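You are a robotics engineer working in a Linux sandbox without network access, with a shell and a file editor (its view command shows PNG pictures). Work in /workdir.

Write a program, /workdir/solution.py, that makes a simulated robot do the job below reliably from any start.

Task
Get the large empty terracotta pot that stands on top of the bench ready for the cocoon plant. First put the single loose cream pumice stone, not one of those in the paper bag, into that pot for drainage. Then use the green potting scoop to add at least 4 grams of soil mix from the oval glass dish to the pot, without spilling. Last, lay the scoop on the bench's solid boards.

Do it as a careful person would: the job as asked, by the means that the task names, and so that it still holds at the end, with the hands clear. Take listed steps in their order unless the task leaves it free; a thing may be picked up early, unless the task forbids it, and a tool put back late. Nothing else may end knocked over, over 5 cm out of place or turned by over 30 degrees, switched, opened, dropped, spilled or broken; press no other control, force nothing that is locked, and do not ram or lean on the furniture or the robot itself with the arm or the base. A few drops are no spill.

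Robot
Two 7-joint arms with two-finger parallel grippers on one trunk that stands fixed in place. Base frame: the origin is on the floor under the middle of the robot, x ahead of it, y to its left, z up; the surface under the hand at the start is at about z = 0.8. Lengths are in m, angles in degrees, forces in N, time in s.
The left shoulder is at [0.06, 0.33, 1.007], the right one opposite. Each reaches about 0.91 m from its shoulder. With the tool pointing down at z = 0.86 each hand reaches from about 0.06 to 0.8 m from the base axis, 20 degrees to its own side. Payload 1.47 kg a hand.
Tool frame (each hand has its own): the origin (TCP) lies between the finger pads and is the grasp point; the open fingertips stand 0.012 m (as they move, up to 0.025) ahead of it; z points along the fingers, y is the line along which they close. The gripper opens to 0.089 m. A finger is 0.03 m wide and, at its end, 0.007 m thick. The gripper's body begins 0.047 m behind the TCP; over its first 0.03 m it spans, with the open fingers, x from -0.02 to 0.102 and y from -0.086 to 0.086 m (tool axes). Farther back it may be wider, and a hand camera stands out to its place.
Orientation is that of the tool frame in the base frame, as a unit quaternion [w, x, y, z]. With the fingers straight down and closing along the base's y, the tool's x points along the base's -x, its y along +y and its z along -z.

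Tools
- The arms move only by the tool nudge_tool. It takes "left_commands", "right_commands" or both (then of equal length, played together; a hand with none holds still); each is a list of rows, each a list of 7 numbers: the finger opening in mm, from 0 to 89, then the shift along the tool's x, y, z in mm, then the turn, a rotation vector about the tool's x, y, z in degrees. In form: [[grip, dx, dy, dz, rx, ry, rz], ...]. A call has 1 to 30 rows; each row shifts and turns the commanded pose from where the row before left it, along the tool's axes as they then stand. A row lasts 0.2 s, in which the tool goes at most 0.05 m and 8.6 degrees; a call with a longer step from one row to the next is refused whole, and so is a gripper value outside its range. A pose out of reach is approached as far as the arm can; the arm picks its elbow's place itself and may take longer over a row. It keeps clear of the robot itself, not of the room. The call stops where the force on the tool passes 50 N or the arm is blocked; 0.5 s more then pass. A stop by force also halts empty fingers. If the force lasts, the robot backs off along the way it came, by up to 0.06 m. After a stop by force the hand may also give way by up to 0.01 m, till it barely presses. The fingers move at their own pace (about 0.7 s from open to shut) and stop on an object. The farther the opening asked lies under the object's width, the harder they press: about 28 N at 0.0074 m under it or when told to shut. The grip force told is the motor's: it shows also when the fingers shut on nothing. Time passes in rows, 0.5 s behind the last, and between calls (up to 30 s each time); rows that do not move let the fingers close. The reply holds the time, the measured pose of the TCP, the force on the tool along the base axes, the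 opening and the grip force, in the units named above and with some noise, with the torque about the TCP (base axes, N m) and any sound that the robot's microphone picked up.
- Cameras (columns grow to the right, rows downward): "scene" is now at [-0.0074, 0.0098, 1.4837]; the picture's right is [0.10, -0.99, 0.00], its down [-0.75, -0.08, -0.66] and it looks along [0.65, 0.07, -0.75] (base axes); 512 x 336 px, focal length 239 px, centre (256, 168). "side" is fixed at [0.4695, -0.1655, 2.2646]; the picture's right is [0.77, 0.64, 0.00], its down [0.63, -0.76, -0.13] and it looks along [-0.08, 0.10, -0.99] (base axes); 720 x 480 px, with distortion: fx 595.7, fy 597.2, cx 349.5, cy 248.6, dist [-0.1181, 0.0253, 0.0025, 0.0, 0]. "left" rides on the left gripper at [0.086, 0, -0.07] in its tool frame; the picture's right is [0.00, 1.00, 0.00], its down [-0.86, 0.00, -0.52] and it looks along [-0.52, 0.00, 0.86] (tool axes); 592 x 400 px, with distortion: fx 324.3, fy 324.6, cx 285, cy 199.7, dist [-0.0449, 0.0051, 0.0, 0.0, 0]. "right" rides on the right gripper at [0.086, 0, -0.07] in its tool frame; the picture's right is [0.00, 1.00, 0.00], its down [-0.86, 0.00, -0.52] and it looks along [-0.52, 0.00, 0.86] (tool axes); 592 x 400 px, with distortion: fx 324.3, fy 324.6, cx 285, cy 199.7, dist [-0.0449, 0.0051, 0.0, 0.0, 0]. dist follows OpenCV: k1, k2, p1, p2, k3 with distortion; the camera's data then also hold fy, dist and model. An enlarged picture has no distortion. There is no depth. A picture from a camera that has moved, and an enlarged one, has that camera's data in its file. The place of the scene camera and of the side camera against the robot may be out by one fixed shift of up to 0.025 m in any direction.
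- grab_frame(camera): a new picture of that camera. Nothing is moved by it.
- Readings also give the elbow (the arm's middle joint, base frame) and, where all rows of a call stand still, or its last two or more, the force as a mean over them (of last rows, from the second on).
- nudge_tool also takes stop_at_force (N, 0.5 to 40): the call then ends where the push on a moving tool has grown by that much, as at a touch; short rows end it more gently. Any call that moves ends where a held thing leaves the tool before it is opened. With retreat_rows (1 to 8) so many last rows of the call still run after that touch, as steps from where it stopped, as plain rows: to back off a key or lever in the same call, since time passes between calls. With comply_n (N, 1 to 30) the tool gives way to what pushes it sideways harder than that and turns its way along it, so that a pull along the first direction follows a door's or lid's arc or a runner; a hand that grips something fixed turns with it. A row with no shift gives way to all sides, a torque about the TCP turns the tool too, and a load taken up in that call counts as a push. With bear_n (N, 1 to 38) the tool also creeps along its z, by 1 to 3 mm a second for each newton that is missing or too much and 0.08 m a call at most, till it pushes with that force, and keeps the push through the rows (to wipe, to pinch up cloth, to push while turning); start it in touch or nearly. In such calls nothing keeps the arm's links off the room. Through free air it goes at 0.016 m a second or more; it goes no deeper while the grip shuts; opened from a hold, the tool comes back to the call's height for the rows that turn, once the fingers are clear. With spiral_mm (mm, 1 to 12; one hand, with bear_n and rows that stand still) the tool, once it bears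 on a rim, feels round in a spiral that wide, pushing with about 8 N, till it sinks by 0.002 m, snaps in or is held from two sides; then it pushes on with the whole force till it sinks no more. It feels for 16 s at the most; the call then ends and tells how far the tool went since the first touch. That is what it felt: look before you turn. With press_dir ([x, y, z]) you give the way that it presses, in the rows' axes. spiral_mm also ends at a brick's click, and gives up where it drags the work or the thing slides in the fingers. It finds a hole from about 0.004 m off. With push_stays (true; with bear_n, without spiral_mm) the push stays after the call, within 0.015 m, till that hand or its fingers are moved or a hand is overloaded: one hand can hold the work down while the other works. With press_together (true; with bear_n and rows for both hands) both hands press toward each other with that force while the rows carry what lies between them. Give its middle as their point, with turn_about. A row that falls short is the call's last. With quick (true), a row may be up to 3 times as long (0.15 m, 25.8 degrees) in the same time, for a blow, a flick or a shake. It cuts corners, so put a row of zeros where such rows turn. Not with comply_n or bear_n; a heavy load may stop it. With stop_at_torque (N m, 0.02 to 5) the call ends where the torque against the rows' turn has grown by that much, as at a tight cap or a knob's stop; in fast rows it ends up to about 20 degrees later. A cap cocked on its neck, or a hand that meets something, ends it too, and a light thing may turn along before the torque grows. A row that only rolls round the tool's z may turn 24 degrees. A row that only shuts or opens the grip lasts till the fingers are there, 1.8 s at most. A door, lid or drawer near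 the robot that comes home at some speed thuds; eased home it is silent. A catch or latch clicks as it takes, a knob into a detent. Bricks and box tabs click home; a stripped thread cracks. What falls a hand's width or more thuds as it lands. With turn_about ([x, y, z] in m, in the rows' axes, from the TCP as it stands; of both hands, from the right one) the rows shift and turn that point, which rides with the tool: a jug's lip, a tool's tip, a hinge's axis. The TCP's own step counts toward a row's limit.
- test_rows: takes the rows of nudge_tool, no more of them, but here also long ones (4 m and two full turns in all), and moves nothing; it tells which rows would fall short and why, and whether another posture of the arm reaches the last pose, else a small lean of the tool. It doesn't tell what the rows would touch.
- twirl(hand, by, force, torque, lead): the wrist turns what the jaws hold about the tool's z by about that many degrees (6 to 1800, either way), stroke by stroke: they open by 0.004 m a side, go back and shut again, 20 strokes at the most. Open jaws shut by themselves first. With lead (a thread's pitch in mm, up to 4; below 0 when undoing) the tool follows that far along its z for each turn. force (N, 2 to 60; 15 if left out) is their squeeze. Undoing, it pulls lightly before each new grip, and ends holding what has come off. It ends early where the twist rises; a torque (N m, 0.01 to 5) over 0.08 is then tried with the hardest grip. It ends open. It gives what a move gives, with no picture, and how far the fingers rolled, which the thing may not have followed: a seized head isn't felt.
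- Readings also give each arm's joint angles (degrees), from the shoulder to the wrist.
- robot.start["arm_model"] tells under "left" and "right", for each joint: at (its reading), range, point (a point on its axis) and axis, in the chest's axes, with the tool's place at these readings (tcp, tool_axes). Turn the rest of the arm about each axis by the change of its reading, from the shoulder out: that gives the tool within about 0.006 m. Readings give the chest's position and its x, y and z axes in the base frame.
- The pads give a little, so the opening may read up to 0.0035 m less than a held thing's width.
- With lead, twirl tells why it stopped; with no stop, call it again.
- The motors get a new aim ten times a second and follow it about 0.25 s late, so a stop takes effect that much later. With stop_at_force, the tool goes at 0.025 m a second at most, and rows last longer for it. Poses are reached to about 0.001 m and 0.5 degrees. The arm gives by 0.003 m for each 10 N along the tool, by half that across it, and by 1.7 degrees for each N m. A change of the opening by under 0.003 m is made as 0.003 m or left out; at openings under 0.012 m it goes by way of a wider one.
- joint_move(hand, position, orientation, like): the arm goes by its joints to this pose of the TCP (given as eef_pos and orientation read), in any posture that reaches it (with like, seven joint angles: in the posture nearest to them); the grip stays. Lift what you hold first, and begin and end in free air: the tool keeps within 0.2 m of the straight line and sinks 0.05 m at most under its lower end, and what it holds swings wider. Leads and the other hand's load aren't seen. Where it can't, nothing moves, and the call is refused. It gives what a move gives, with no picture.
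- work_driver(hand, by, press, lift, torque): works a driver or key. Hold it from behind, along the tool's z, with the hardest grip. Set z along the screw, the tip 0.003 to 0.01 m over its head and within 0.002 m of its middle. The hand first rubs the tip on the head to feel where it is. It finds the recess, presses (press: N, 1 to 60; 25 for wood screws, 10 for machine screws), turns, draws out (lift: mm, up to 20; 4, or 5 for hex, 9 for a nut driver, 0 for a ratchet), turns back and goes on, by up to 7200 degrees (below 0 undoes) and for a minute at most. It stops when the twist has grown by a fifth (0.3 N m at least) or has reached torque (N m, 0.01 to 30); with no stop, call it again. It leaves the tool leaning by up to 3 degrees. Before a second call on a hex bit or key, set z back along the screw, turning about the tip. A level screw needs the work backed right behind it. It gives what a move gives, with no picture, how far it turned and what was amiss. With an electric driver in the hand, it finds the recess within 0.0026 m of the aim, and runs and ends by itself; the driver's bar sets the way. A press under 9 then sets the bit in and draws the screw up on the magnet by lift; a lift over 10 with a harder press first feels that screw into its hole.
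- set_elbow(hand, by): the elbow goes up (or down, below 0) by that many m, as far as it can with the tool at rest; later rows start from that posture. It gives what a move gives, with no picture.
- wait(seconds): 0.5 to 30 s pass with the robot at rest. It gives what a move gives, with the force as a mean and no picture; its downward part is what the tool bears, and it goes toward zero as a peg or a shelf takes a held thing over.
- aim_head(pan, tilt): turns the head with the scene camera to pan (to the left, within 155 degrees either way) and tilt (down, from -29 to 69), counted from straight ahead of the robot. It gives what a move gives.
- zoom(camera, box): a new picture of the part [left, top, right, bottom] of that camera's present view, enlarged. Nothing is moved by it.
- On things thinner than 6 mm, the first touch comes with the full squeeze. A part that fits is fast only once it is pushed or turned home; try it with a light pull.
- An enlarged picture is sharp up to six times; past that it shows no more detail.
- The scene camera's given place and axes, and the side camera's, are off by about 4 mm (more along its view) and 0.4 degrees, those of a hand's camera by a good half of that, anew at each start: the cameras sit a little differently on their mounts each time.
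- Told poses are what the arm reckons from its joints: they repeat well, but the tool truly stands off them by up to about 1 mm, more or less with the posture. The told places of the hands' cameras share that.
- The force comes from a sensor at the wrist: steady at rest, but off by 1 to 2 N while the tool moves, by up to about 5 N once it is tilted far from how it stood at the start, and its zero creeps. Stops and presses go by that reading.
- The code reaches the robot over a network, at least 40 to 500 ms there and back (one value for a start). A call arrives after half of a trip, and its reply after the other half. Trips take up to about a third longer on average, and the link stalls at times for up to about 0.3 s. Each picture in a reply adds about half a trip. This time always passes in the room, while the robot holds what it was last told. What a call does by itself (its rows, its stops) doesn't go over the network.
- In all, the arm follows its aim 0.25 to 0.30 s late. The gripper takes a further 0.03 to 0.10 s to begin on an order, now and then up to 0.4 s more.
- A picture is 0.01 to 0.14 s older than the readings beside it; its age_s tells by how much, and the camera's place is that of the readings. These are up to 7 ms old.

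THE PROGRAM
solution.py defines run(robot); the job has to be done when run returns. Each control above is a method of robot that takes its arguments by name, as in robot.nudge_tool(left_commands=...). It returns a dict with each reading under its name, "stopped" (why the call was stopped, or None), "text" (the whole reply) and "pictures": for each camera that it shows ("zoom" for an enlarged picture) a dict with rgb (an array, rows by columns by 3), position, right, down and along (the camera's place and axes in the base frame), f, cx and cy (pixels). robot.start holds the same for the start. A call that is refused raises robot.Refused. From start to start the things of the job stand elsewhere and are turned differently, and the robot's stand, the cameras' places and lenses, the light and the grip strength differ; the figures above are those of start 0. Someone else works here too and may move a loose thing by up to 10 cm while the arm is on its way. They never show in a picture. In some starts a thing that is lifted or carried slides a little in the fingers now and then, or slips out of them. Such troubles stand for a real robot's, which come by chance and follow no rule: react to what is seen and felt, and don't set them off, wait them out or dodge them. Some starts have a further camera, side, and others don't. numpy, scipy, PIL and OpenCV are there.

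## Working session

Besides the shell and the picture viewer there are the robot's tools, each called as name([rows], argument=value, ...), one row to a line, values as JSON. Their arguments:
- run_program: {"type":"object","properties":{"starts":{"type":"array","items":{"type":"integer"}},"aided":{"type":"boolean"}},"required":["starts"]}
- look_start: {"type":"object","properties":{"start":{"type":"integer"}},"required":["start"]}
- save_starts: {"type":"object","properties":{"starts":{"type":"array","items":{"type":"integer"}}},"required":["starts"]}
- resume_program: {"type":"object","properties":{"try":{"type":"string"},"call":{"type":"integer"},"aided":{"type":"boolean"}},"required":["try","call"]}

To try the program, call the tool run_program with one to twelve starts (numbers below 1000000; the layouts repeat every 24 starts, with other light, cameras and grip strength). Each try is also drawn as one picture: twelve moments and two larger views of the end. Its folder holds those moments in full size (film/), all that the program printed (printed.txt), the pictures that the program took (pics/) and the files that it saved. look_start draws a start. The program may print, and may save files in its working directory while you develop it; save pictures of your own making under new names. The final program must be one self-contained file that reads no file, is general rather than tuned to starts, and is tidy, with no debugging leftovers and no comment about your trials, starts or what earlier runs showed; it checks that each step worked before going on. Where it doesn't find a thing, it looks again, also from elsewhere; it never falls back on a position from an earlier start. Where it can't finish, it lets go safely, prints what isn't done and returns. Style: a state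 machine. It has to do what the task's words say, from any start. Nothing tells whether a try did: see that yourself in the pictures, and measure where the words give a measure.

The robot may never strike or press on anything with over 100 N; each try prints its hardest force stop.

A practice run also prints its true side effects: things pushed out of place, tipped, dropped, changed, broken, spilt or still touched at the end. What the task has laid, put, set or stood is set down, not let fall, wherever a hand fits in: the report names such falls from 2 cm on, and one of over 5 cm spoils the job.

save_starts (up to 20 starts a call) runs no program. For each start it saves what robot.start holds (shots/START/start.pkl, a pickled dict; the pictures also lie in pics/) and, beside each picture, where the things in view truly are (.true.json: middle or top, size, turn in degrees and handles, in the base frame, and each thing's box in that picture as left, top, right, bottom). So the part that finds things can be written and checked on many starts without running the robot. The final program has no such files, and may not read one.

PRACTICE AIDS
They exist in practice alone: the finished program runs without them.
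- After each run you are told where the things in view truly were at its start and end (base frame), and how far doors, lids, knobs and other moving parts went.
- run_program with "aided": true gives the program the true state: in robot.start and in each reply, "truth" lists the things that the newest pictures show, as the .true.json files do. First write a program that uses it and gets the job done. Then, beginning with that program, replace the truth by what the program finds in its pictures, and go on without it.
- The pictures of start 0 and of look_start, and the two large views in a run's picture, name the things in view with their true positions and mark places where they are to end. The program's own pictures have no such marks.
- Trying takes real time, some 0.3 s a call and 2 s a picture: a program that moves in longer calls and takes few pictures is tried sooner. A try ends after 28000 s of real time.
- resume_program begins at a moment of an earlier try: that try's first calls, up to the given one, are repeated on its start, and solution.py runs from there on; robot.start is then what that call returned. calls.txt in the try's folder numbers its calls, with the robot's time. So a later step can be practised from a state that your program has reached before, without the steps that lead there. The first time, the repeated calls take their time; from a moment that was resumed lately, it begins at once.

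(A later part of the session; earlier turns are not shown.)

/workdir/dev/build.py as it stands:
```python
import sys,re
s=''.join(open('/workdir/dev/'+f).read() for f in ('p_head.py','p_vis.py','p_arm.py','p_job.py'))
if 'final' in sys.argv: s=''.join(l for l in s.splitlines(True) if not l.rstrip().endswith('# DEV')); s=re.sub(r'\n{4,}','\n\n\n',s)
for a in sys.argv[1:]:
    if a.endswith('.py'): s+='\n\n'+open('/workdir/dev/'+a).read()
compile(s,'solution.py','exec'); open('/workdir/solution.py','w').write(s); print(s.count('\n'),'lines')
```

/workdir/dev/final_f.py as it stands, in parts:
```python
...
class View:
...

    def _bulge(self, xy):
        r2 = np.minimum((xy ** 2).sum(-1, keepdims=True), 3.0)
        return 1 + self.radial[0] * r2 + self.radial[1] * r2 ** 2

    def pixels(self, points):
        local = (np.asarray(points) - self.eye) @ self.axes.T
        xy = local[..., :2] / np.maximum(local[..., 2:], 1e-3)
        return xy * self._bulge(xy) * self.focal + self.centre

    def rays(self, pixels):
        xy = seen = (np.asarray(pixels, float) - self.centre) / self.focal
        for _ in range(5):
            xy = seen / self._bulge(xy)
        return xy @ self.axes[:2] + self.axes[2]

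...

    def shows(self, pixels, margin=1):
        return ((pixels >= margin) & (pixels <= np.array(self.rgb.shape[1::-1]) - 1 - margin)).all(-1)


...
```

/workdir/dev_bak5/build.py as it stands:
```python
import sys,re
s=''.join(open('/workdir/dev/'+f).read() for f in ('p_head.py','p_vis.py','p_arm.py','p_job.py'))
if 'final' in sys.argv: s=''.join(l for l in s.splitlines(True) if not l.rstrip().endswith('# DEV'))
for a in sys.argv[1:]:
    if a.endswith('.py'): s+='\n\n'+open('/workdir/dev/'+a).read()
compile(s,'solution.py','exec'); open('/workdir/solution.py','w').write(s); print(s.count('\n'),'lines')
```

View /tmp/m.png

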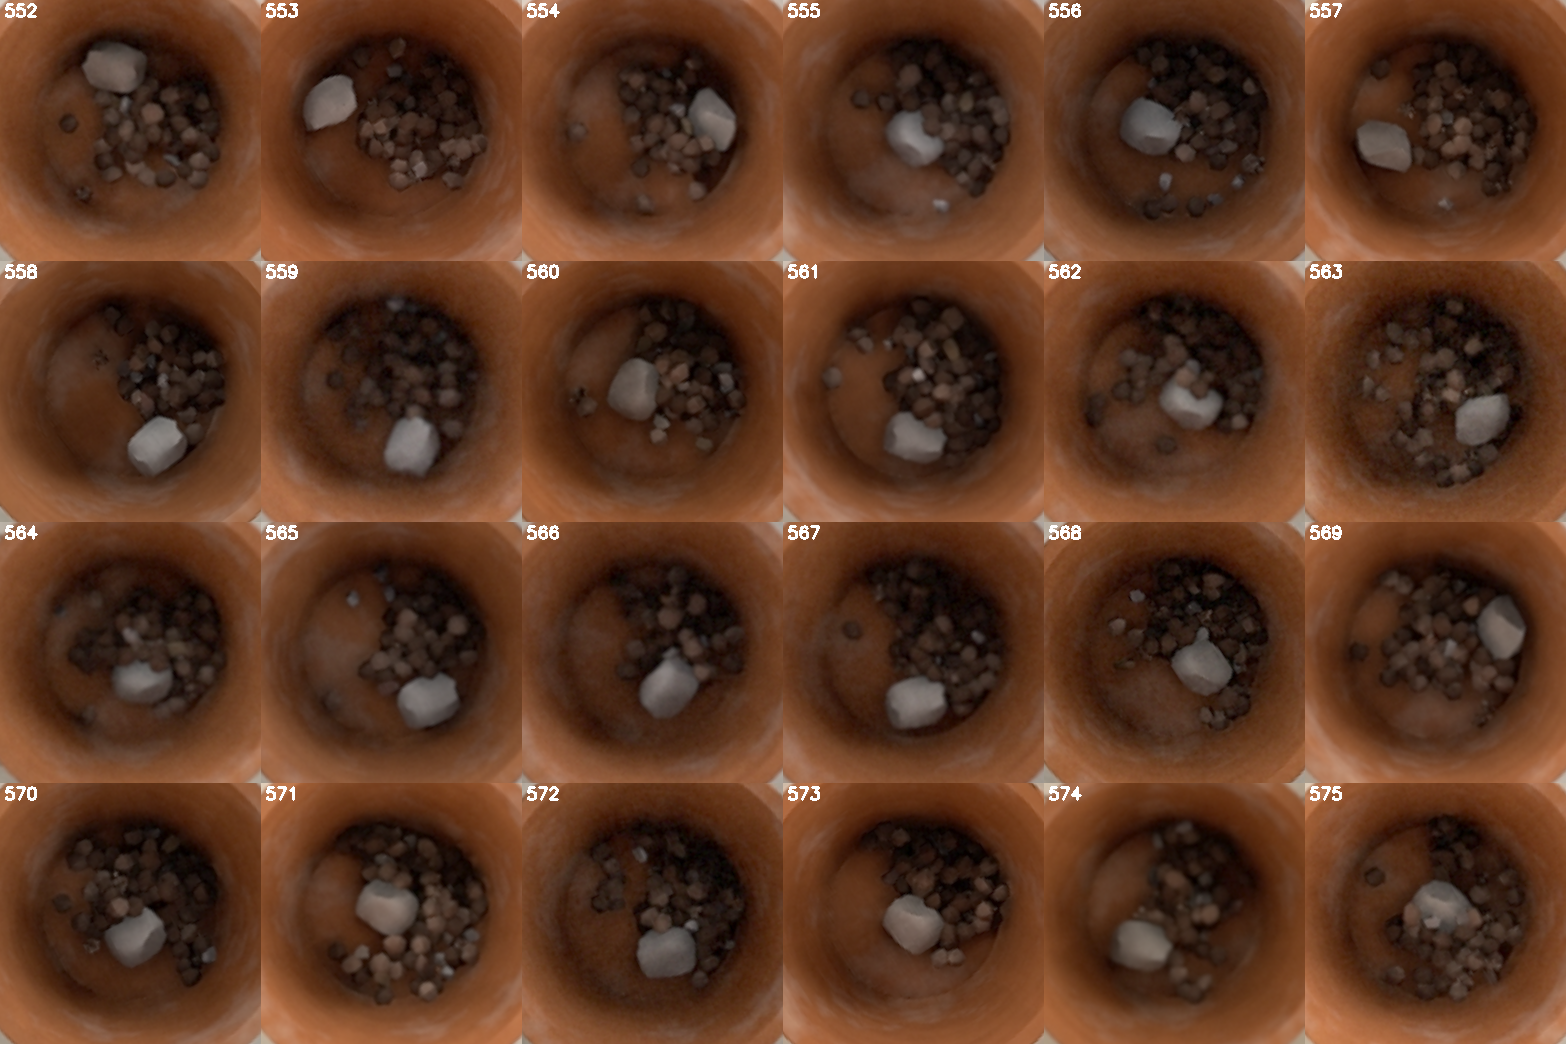

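View /workdir/runs/057_start574/film.png

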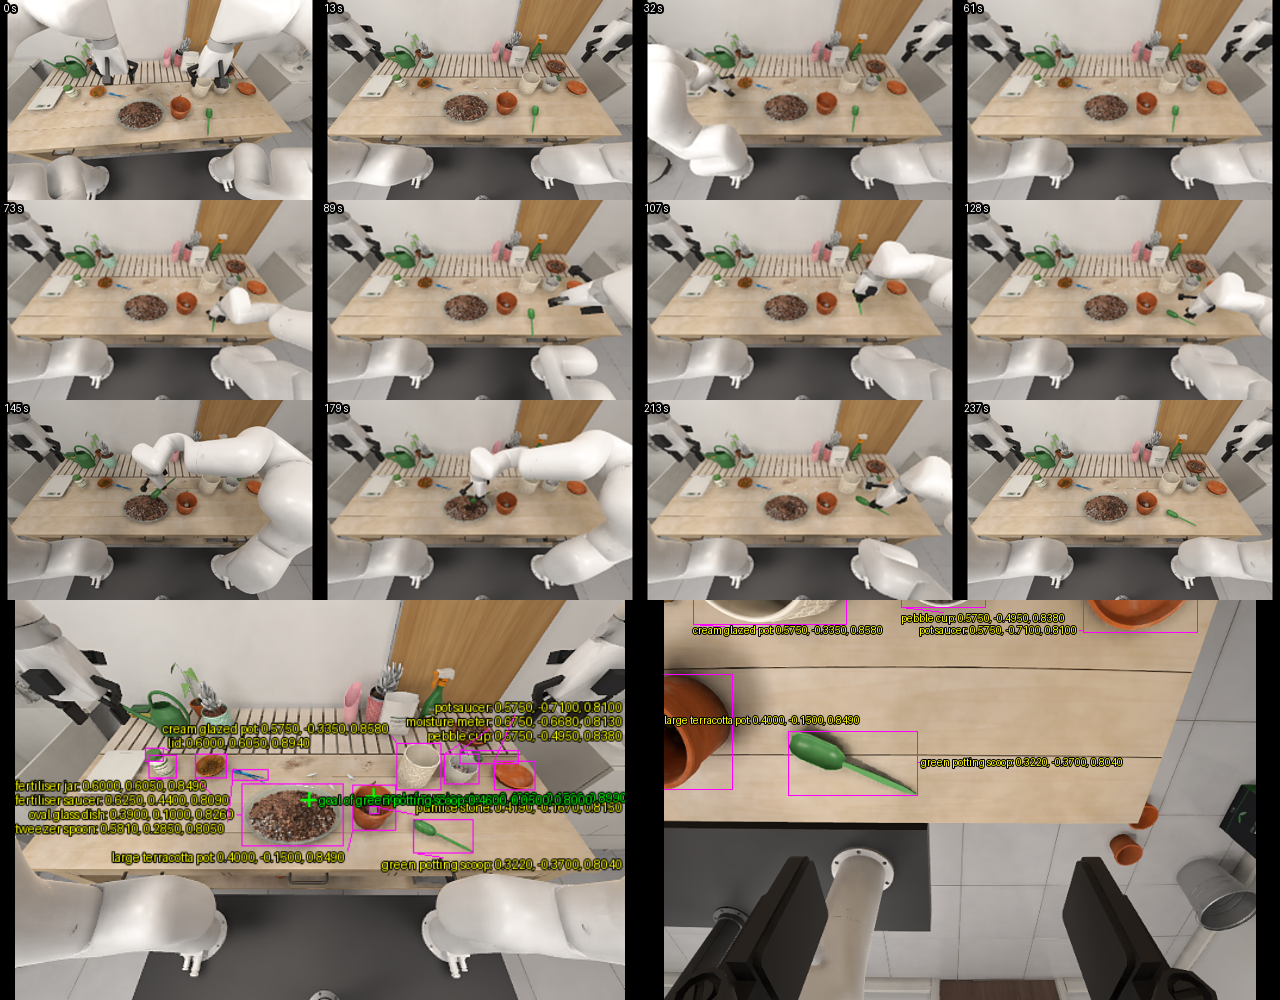

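View /workdir/runs/056_start559/film.png

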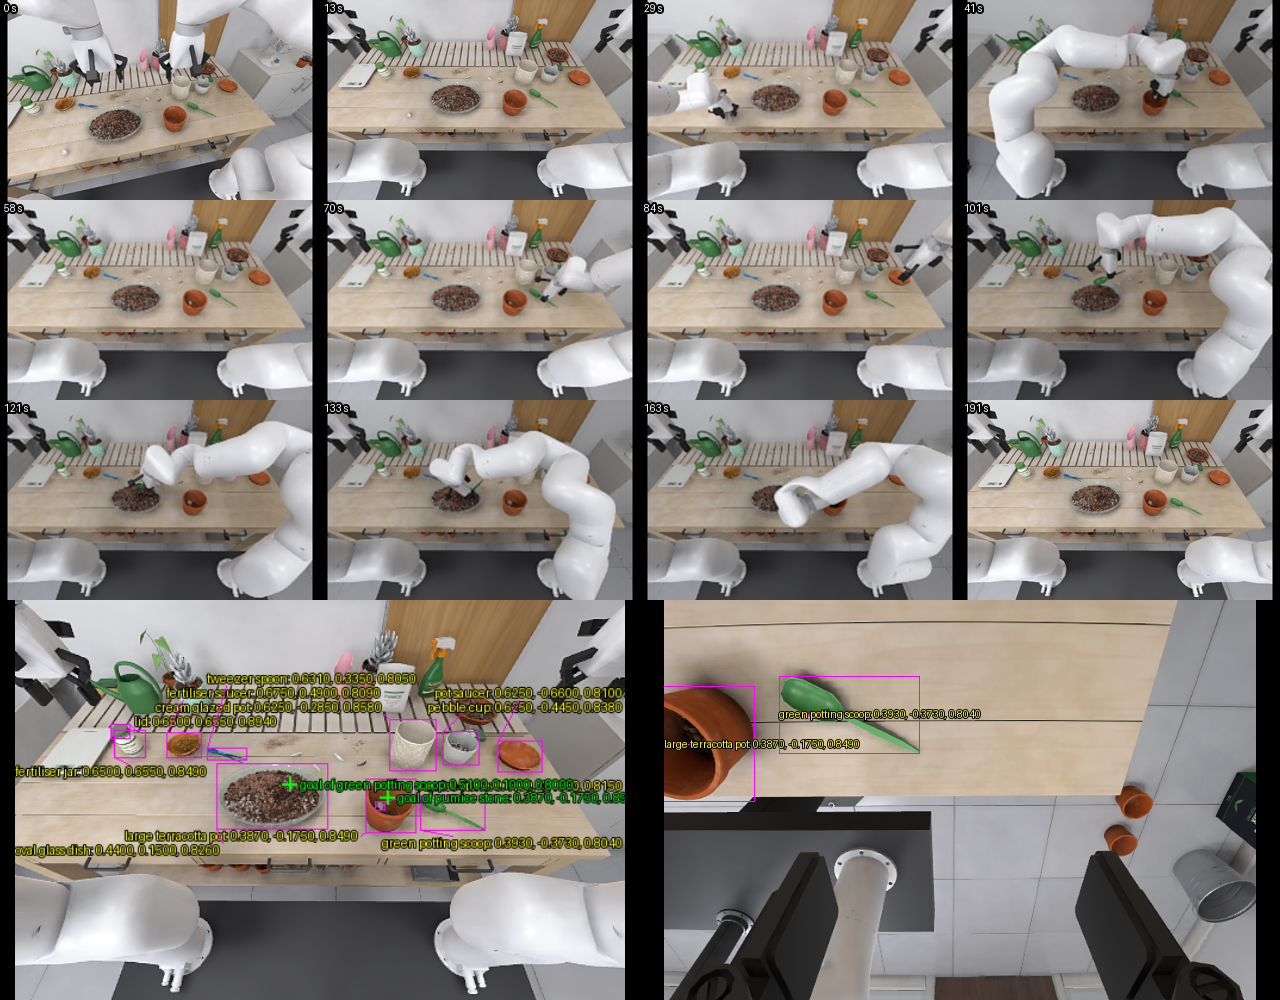

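```bash
cd /workdir; cmp solution.py runs/057_start575/solution.py && cmp solution.py runs/056_start552/solution.py && echo same; grep -n -i -E "DEV|trial|earlier run|start [0-9]|truth|imwrite|pickle|\bopen\(" solution.py; grep -n "#" solution.py | grep -v -- "----" | cut -c1-170; python - <<'E'
import ast,re
src=open('/workdir/solution.py').read(); t=ast.parse(src)
names={n.name for n in ast.walk(t) if isinstance(n,(ast.FunctionDef,ast.ClassDef))}|{x.id for n in t.body if isinstance(n,ast.Assign) for x in ast.walk(n.targets[0]) if isinstance(x,ast.Name)}
print('unused:',[n for n in names if not n.startswith('__') and len(re.findall(r'\b'+n+r'\b',src))<2])
E
```

```text
same
19:# The bench, and the part of it that is searched.
22:RIGHT_REACH_Y = 0.45  # the right hand gets no farther to the left
24:GRASP_MARGINS = (0.02, 0.008, 0.0)  # between a hand and clutter: ample, usual, least
25:SHIFT_MARGIN = 0.05  # the same, while it moves low over the boards
27:# The stone, the pot (its profile gives heights and outer radii) and the dish with the soil.
28:STONE_MIDDLE = 0.011  # over what it lies on
34:# The scoop. Its frame lies at the middle of its length: x toward the bowl's tip, z out of the bowl.
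39:GREEN = 0.16  # the least Tones.green of its paint
40:# How far a guess at its pose may be out: along its x, y and z, and about them.
44:# Points of a hand, in its tool's frame, and openings of the fingers.
49:# How things are held and carried. To dig, the hand stands nearly square to the scoop: the pads then
50:# hold the handle over their whole width, and the bowl's back stops it if it slides.
51:SCOOP_GRASP, SCOOP_LEANS = -0.003, (6, 12)  # the fingertips' x on the scoop, the hand's lean
52:SPARE_GRASPS, SPARE_LEANS = (-0.03, -0.05, -0.07), (19, 26, -4, -12)  # only to fetch it
53:SCOOP_HEADING = 120.0  # while digging and pouring
54:TRAVEL_Z = 1.05  # of an empty hand
55:CARRY_Z = 0.955  # of a held thing: just over all that stands on the boards
56:STROKES = [(0.823, 0.0), (0.82, 0.025), (0.82, -0.025)]  # through the soil: the tip's z, and how far aside
58:# The stone and the soil are measured by the area that they cover (square metres).
60:EMPTY = 0.3e-4  # of the scoop's bowl: less than one grain
61:ENOUGH = 11e-4  # of the scoop's bowl: about 8 g
62:ENOUGH_IN_POT = 20e-4  # of the pot's floor: over 5 g
64:# How often a state may be entered before the job is given up.
290:    arcs = (np.arange(0, 36, 2)[:, None] + np.arange(28)) % 36  # a part of the ground may lie off the bench
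519:        steep = ~far | plan.within(view.eye, 0.2)  # seen aslant, the things may hide the foot of clutter
808:        self.hold = None  # the scoop's pose in the right hand's frame
824:            except (Setback, ValueError, cv2.error) as setback:  # the last two: a picture that shows too little
1074:        rough = find_scoop(view, self.scoop.p, 0.22, 0.45)  # the view may show only a part of it
1139:        if hand.width > 0.008:  # a thinner pinch may not last, and is not to be repeated
1170:        def cost(pose):  # the handle thins toward its end, where it can hardly be pinched off the boards
1256:        with suppress(Setback):  # an odd grasp may hide the scoop; the touch tells enough then
unused: ['on_plane']
```

```bash
cd /workdir/dev; grep -n "\.rays(\|on_plane\|_bulge" p_*.py; python - <<'E'
s=open('p_vis.py').read()
a=s.index("    def rays(self, pixels):"); b=s.index("    def shows(self")
print(s[a:b])
s=s[:a]+s[b:]
old='''    def _bulge(self, xy):
        r2 = np.minimum((xy ** 2).sum(-1, keepdims=True), 3.0)
        return 1 + self.radial[0] * r2 + self.radial[1] * r2 ** 2

    def pixels(self, points):
        local = (np.asarray(points) - self.eye) @ self.axes.T
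        xy = local[..., :2] / np.maximum(local[..., 2:], 1e-3)
        return xy * self._bulge(xy) * self.focal + self.centre
'''
new='''    def pixels(self, points):
        local = (np.asarray(points) - self.eye) @ self.axes.T
        xy = local[..., :2] / np.maximum(local[..., 2:], 1e-3)
        r2 = np.minimum((xy ** 2).sum(-1, keepdims=True), 3.0)
        return xy * (1 + self.radial[0] * r2 + self.radial[1] * r2 ** 2) * self.focal + self.centre
'''
assert old in s
open('p_vis.py','w').write(s.replace(old,new))
E
python build.py final; cp ../solution.py final_g.py; diff final_f.py final_g.py; python - <<'E'
import ast
src=open('/workdir/solution.py').read(); t=ast.parse(src)
attrs={n.attr for n in ast.walk(t) if isinstance(n,ast.Attribute) and isinstance(n.ctx,ast.Load)}
loads={n.id for n in ast.walk(t) if isinstance(n,ast.Name) and isinstance(n.ctx,ast.Load)}
for c in t.body:
    if isinstance(c,ast.ClassDef):
        print(c.name,'unused methods',[f.name for f in c.body if isinstance(f,ast.FunctionDef) and not f.name.startswith('__') and f.name not in attrs])
print('unused attrs',{n.attr for n in ast.walk(t) if isinstance(n,ast.Attribute) and isinstance(n.ctx,ast.Store)}-attrs)
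print('unused names',({n.id for n in ast.walk(t) if isinstance(n,ast.Name) and isinstance(n.ctx,ast.Store)}|{f.name for f in t.body if isinstance(f,ast.FunctionDef)}|{a.asname or a.name for n in t.body if isinstance(n,(ast.Import,ast.ImportFrom)) for a in n.names})-loads)
for f in ast.walk(t):
    if isinstance(f,ast.FunctionDef):
        l={n.id for n in ast.walk(f) if isinstance(n,ast.Name) and isinstance(n.ctx,ast.Load)}
        u=({n.id for n in ast.walk(f) if isinstance(n,ast.Name) and isinstance(n.ctx,ast.Store)}|{a.arg for a in f.args.args})-l-{'_','self'}
        if u: print(f.name,u)
E
```

```text
p_vis.py:25:    def _bulge(self, xy):
p_vis.py:32:        return xy * self._bulge(xy) * self.focal + self.centre
p_vis.py:37:            xy = seen / self._bulge(xy)
p_vis.py:40:    def on_plane(self, pixels, z):
p_vis.py:41:        rays = self.rays(pixels)
    def rays(self, pixels):
        xy = seen = (np.asarray(pixels, float) - self.centre) / self.focal
        for _ in range(5):
            xy = seen / self._bulge(xy)
        return xy @ self.axes[:2] + self.axes[2]

    def on_plane(self, pixels, z):
        rays = self.rays(pixels)
        return self.eye + rays * ((z - self.eye[2]) / np.minimum(rays[..., 2:], -0.05))


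1287 lines
186,189d185
<     def _bulge(self, xy):
<         r2 = np.minimum((xy ** 2).sum(-1, keepdims=True), 3.0)
<         return 1 + self.radial[0] * r2 + self.radial[1] * r2 ** 2
< 
193,203c189,190
<         return xy * self._bulge(xy) * self.focal + self.centre
< 
<     def rays(self, pixels):
<         xy = seen = (np.asarray(pixels, float) - self.centre) / self.focal
<         for _ in range(5):
<             xy = seen / self._bulge(xy)
<         return xy @ self.axes[:2] + self.axes[2]
< 
<     def on_plane(self, pixels, z):
<         rays = self.rays(pixels)
<         return self.eye + rays * ((z - self.eye[2]) / np.minimum(rays[..., 2:], -0.05))
---
>         r2 = np.minimum((xy ** 2).sum(-1, keepdims=True), 3.0)
>         return xy * (1 + self.radial[0] * r2 + self.radial[1] * r2 ** 2) * self.focal + self.centre
Setback unused methods []
Refusal unused methods []
Pose unused methods []
Tones unused methods []
View unused methods []
Plan unused methods []
PotFloor unused methods []
Bench unused methods []
Kinematics unused methods []
Link unused methods []
Hand unused methods []
Job unused methods []
unused attrs set()
unused names {'run', '_'}
```

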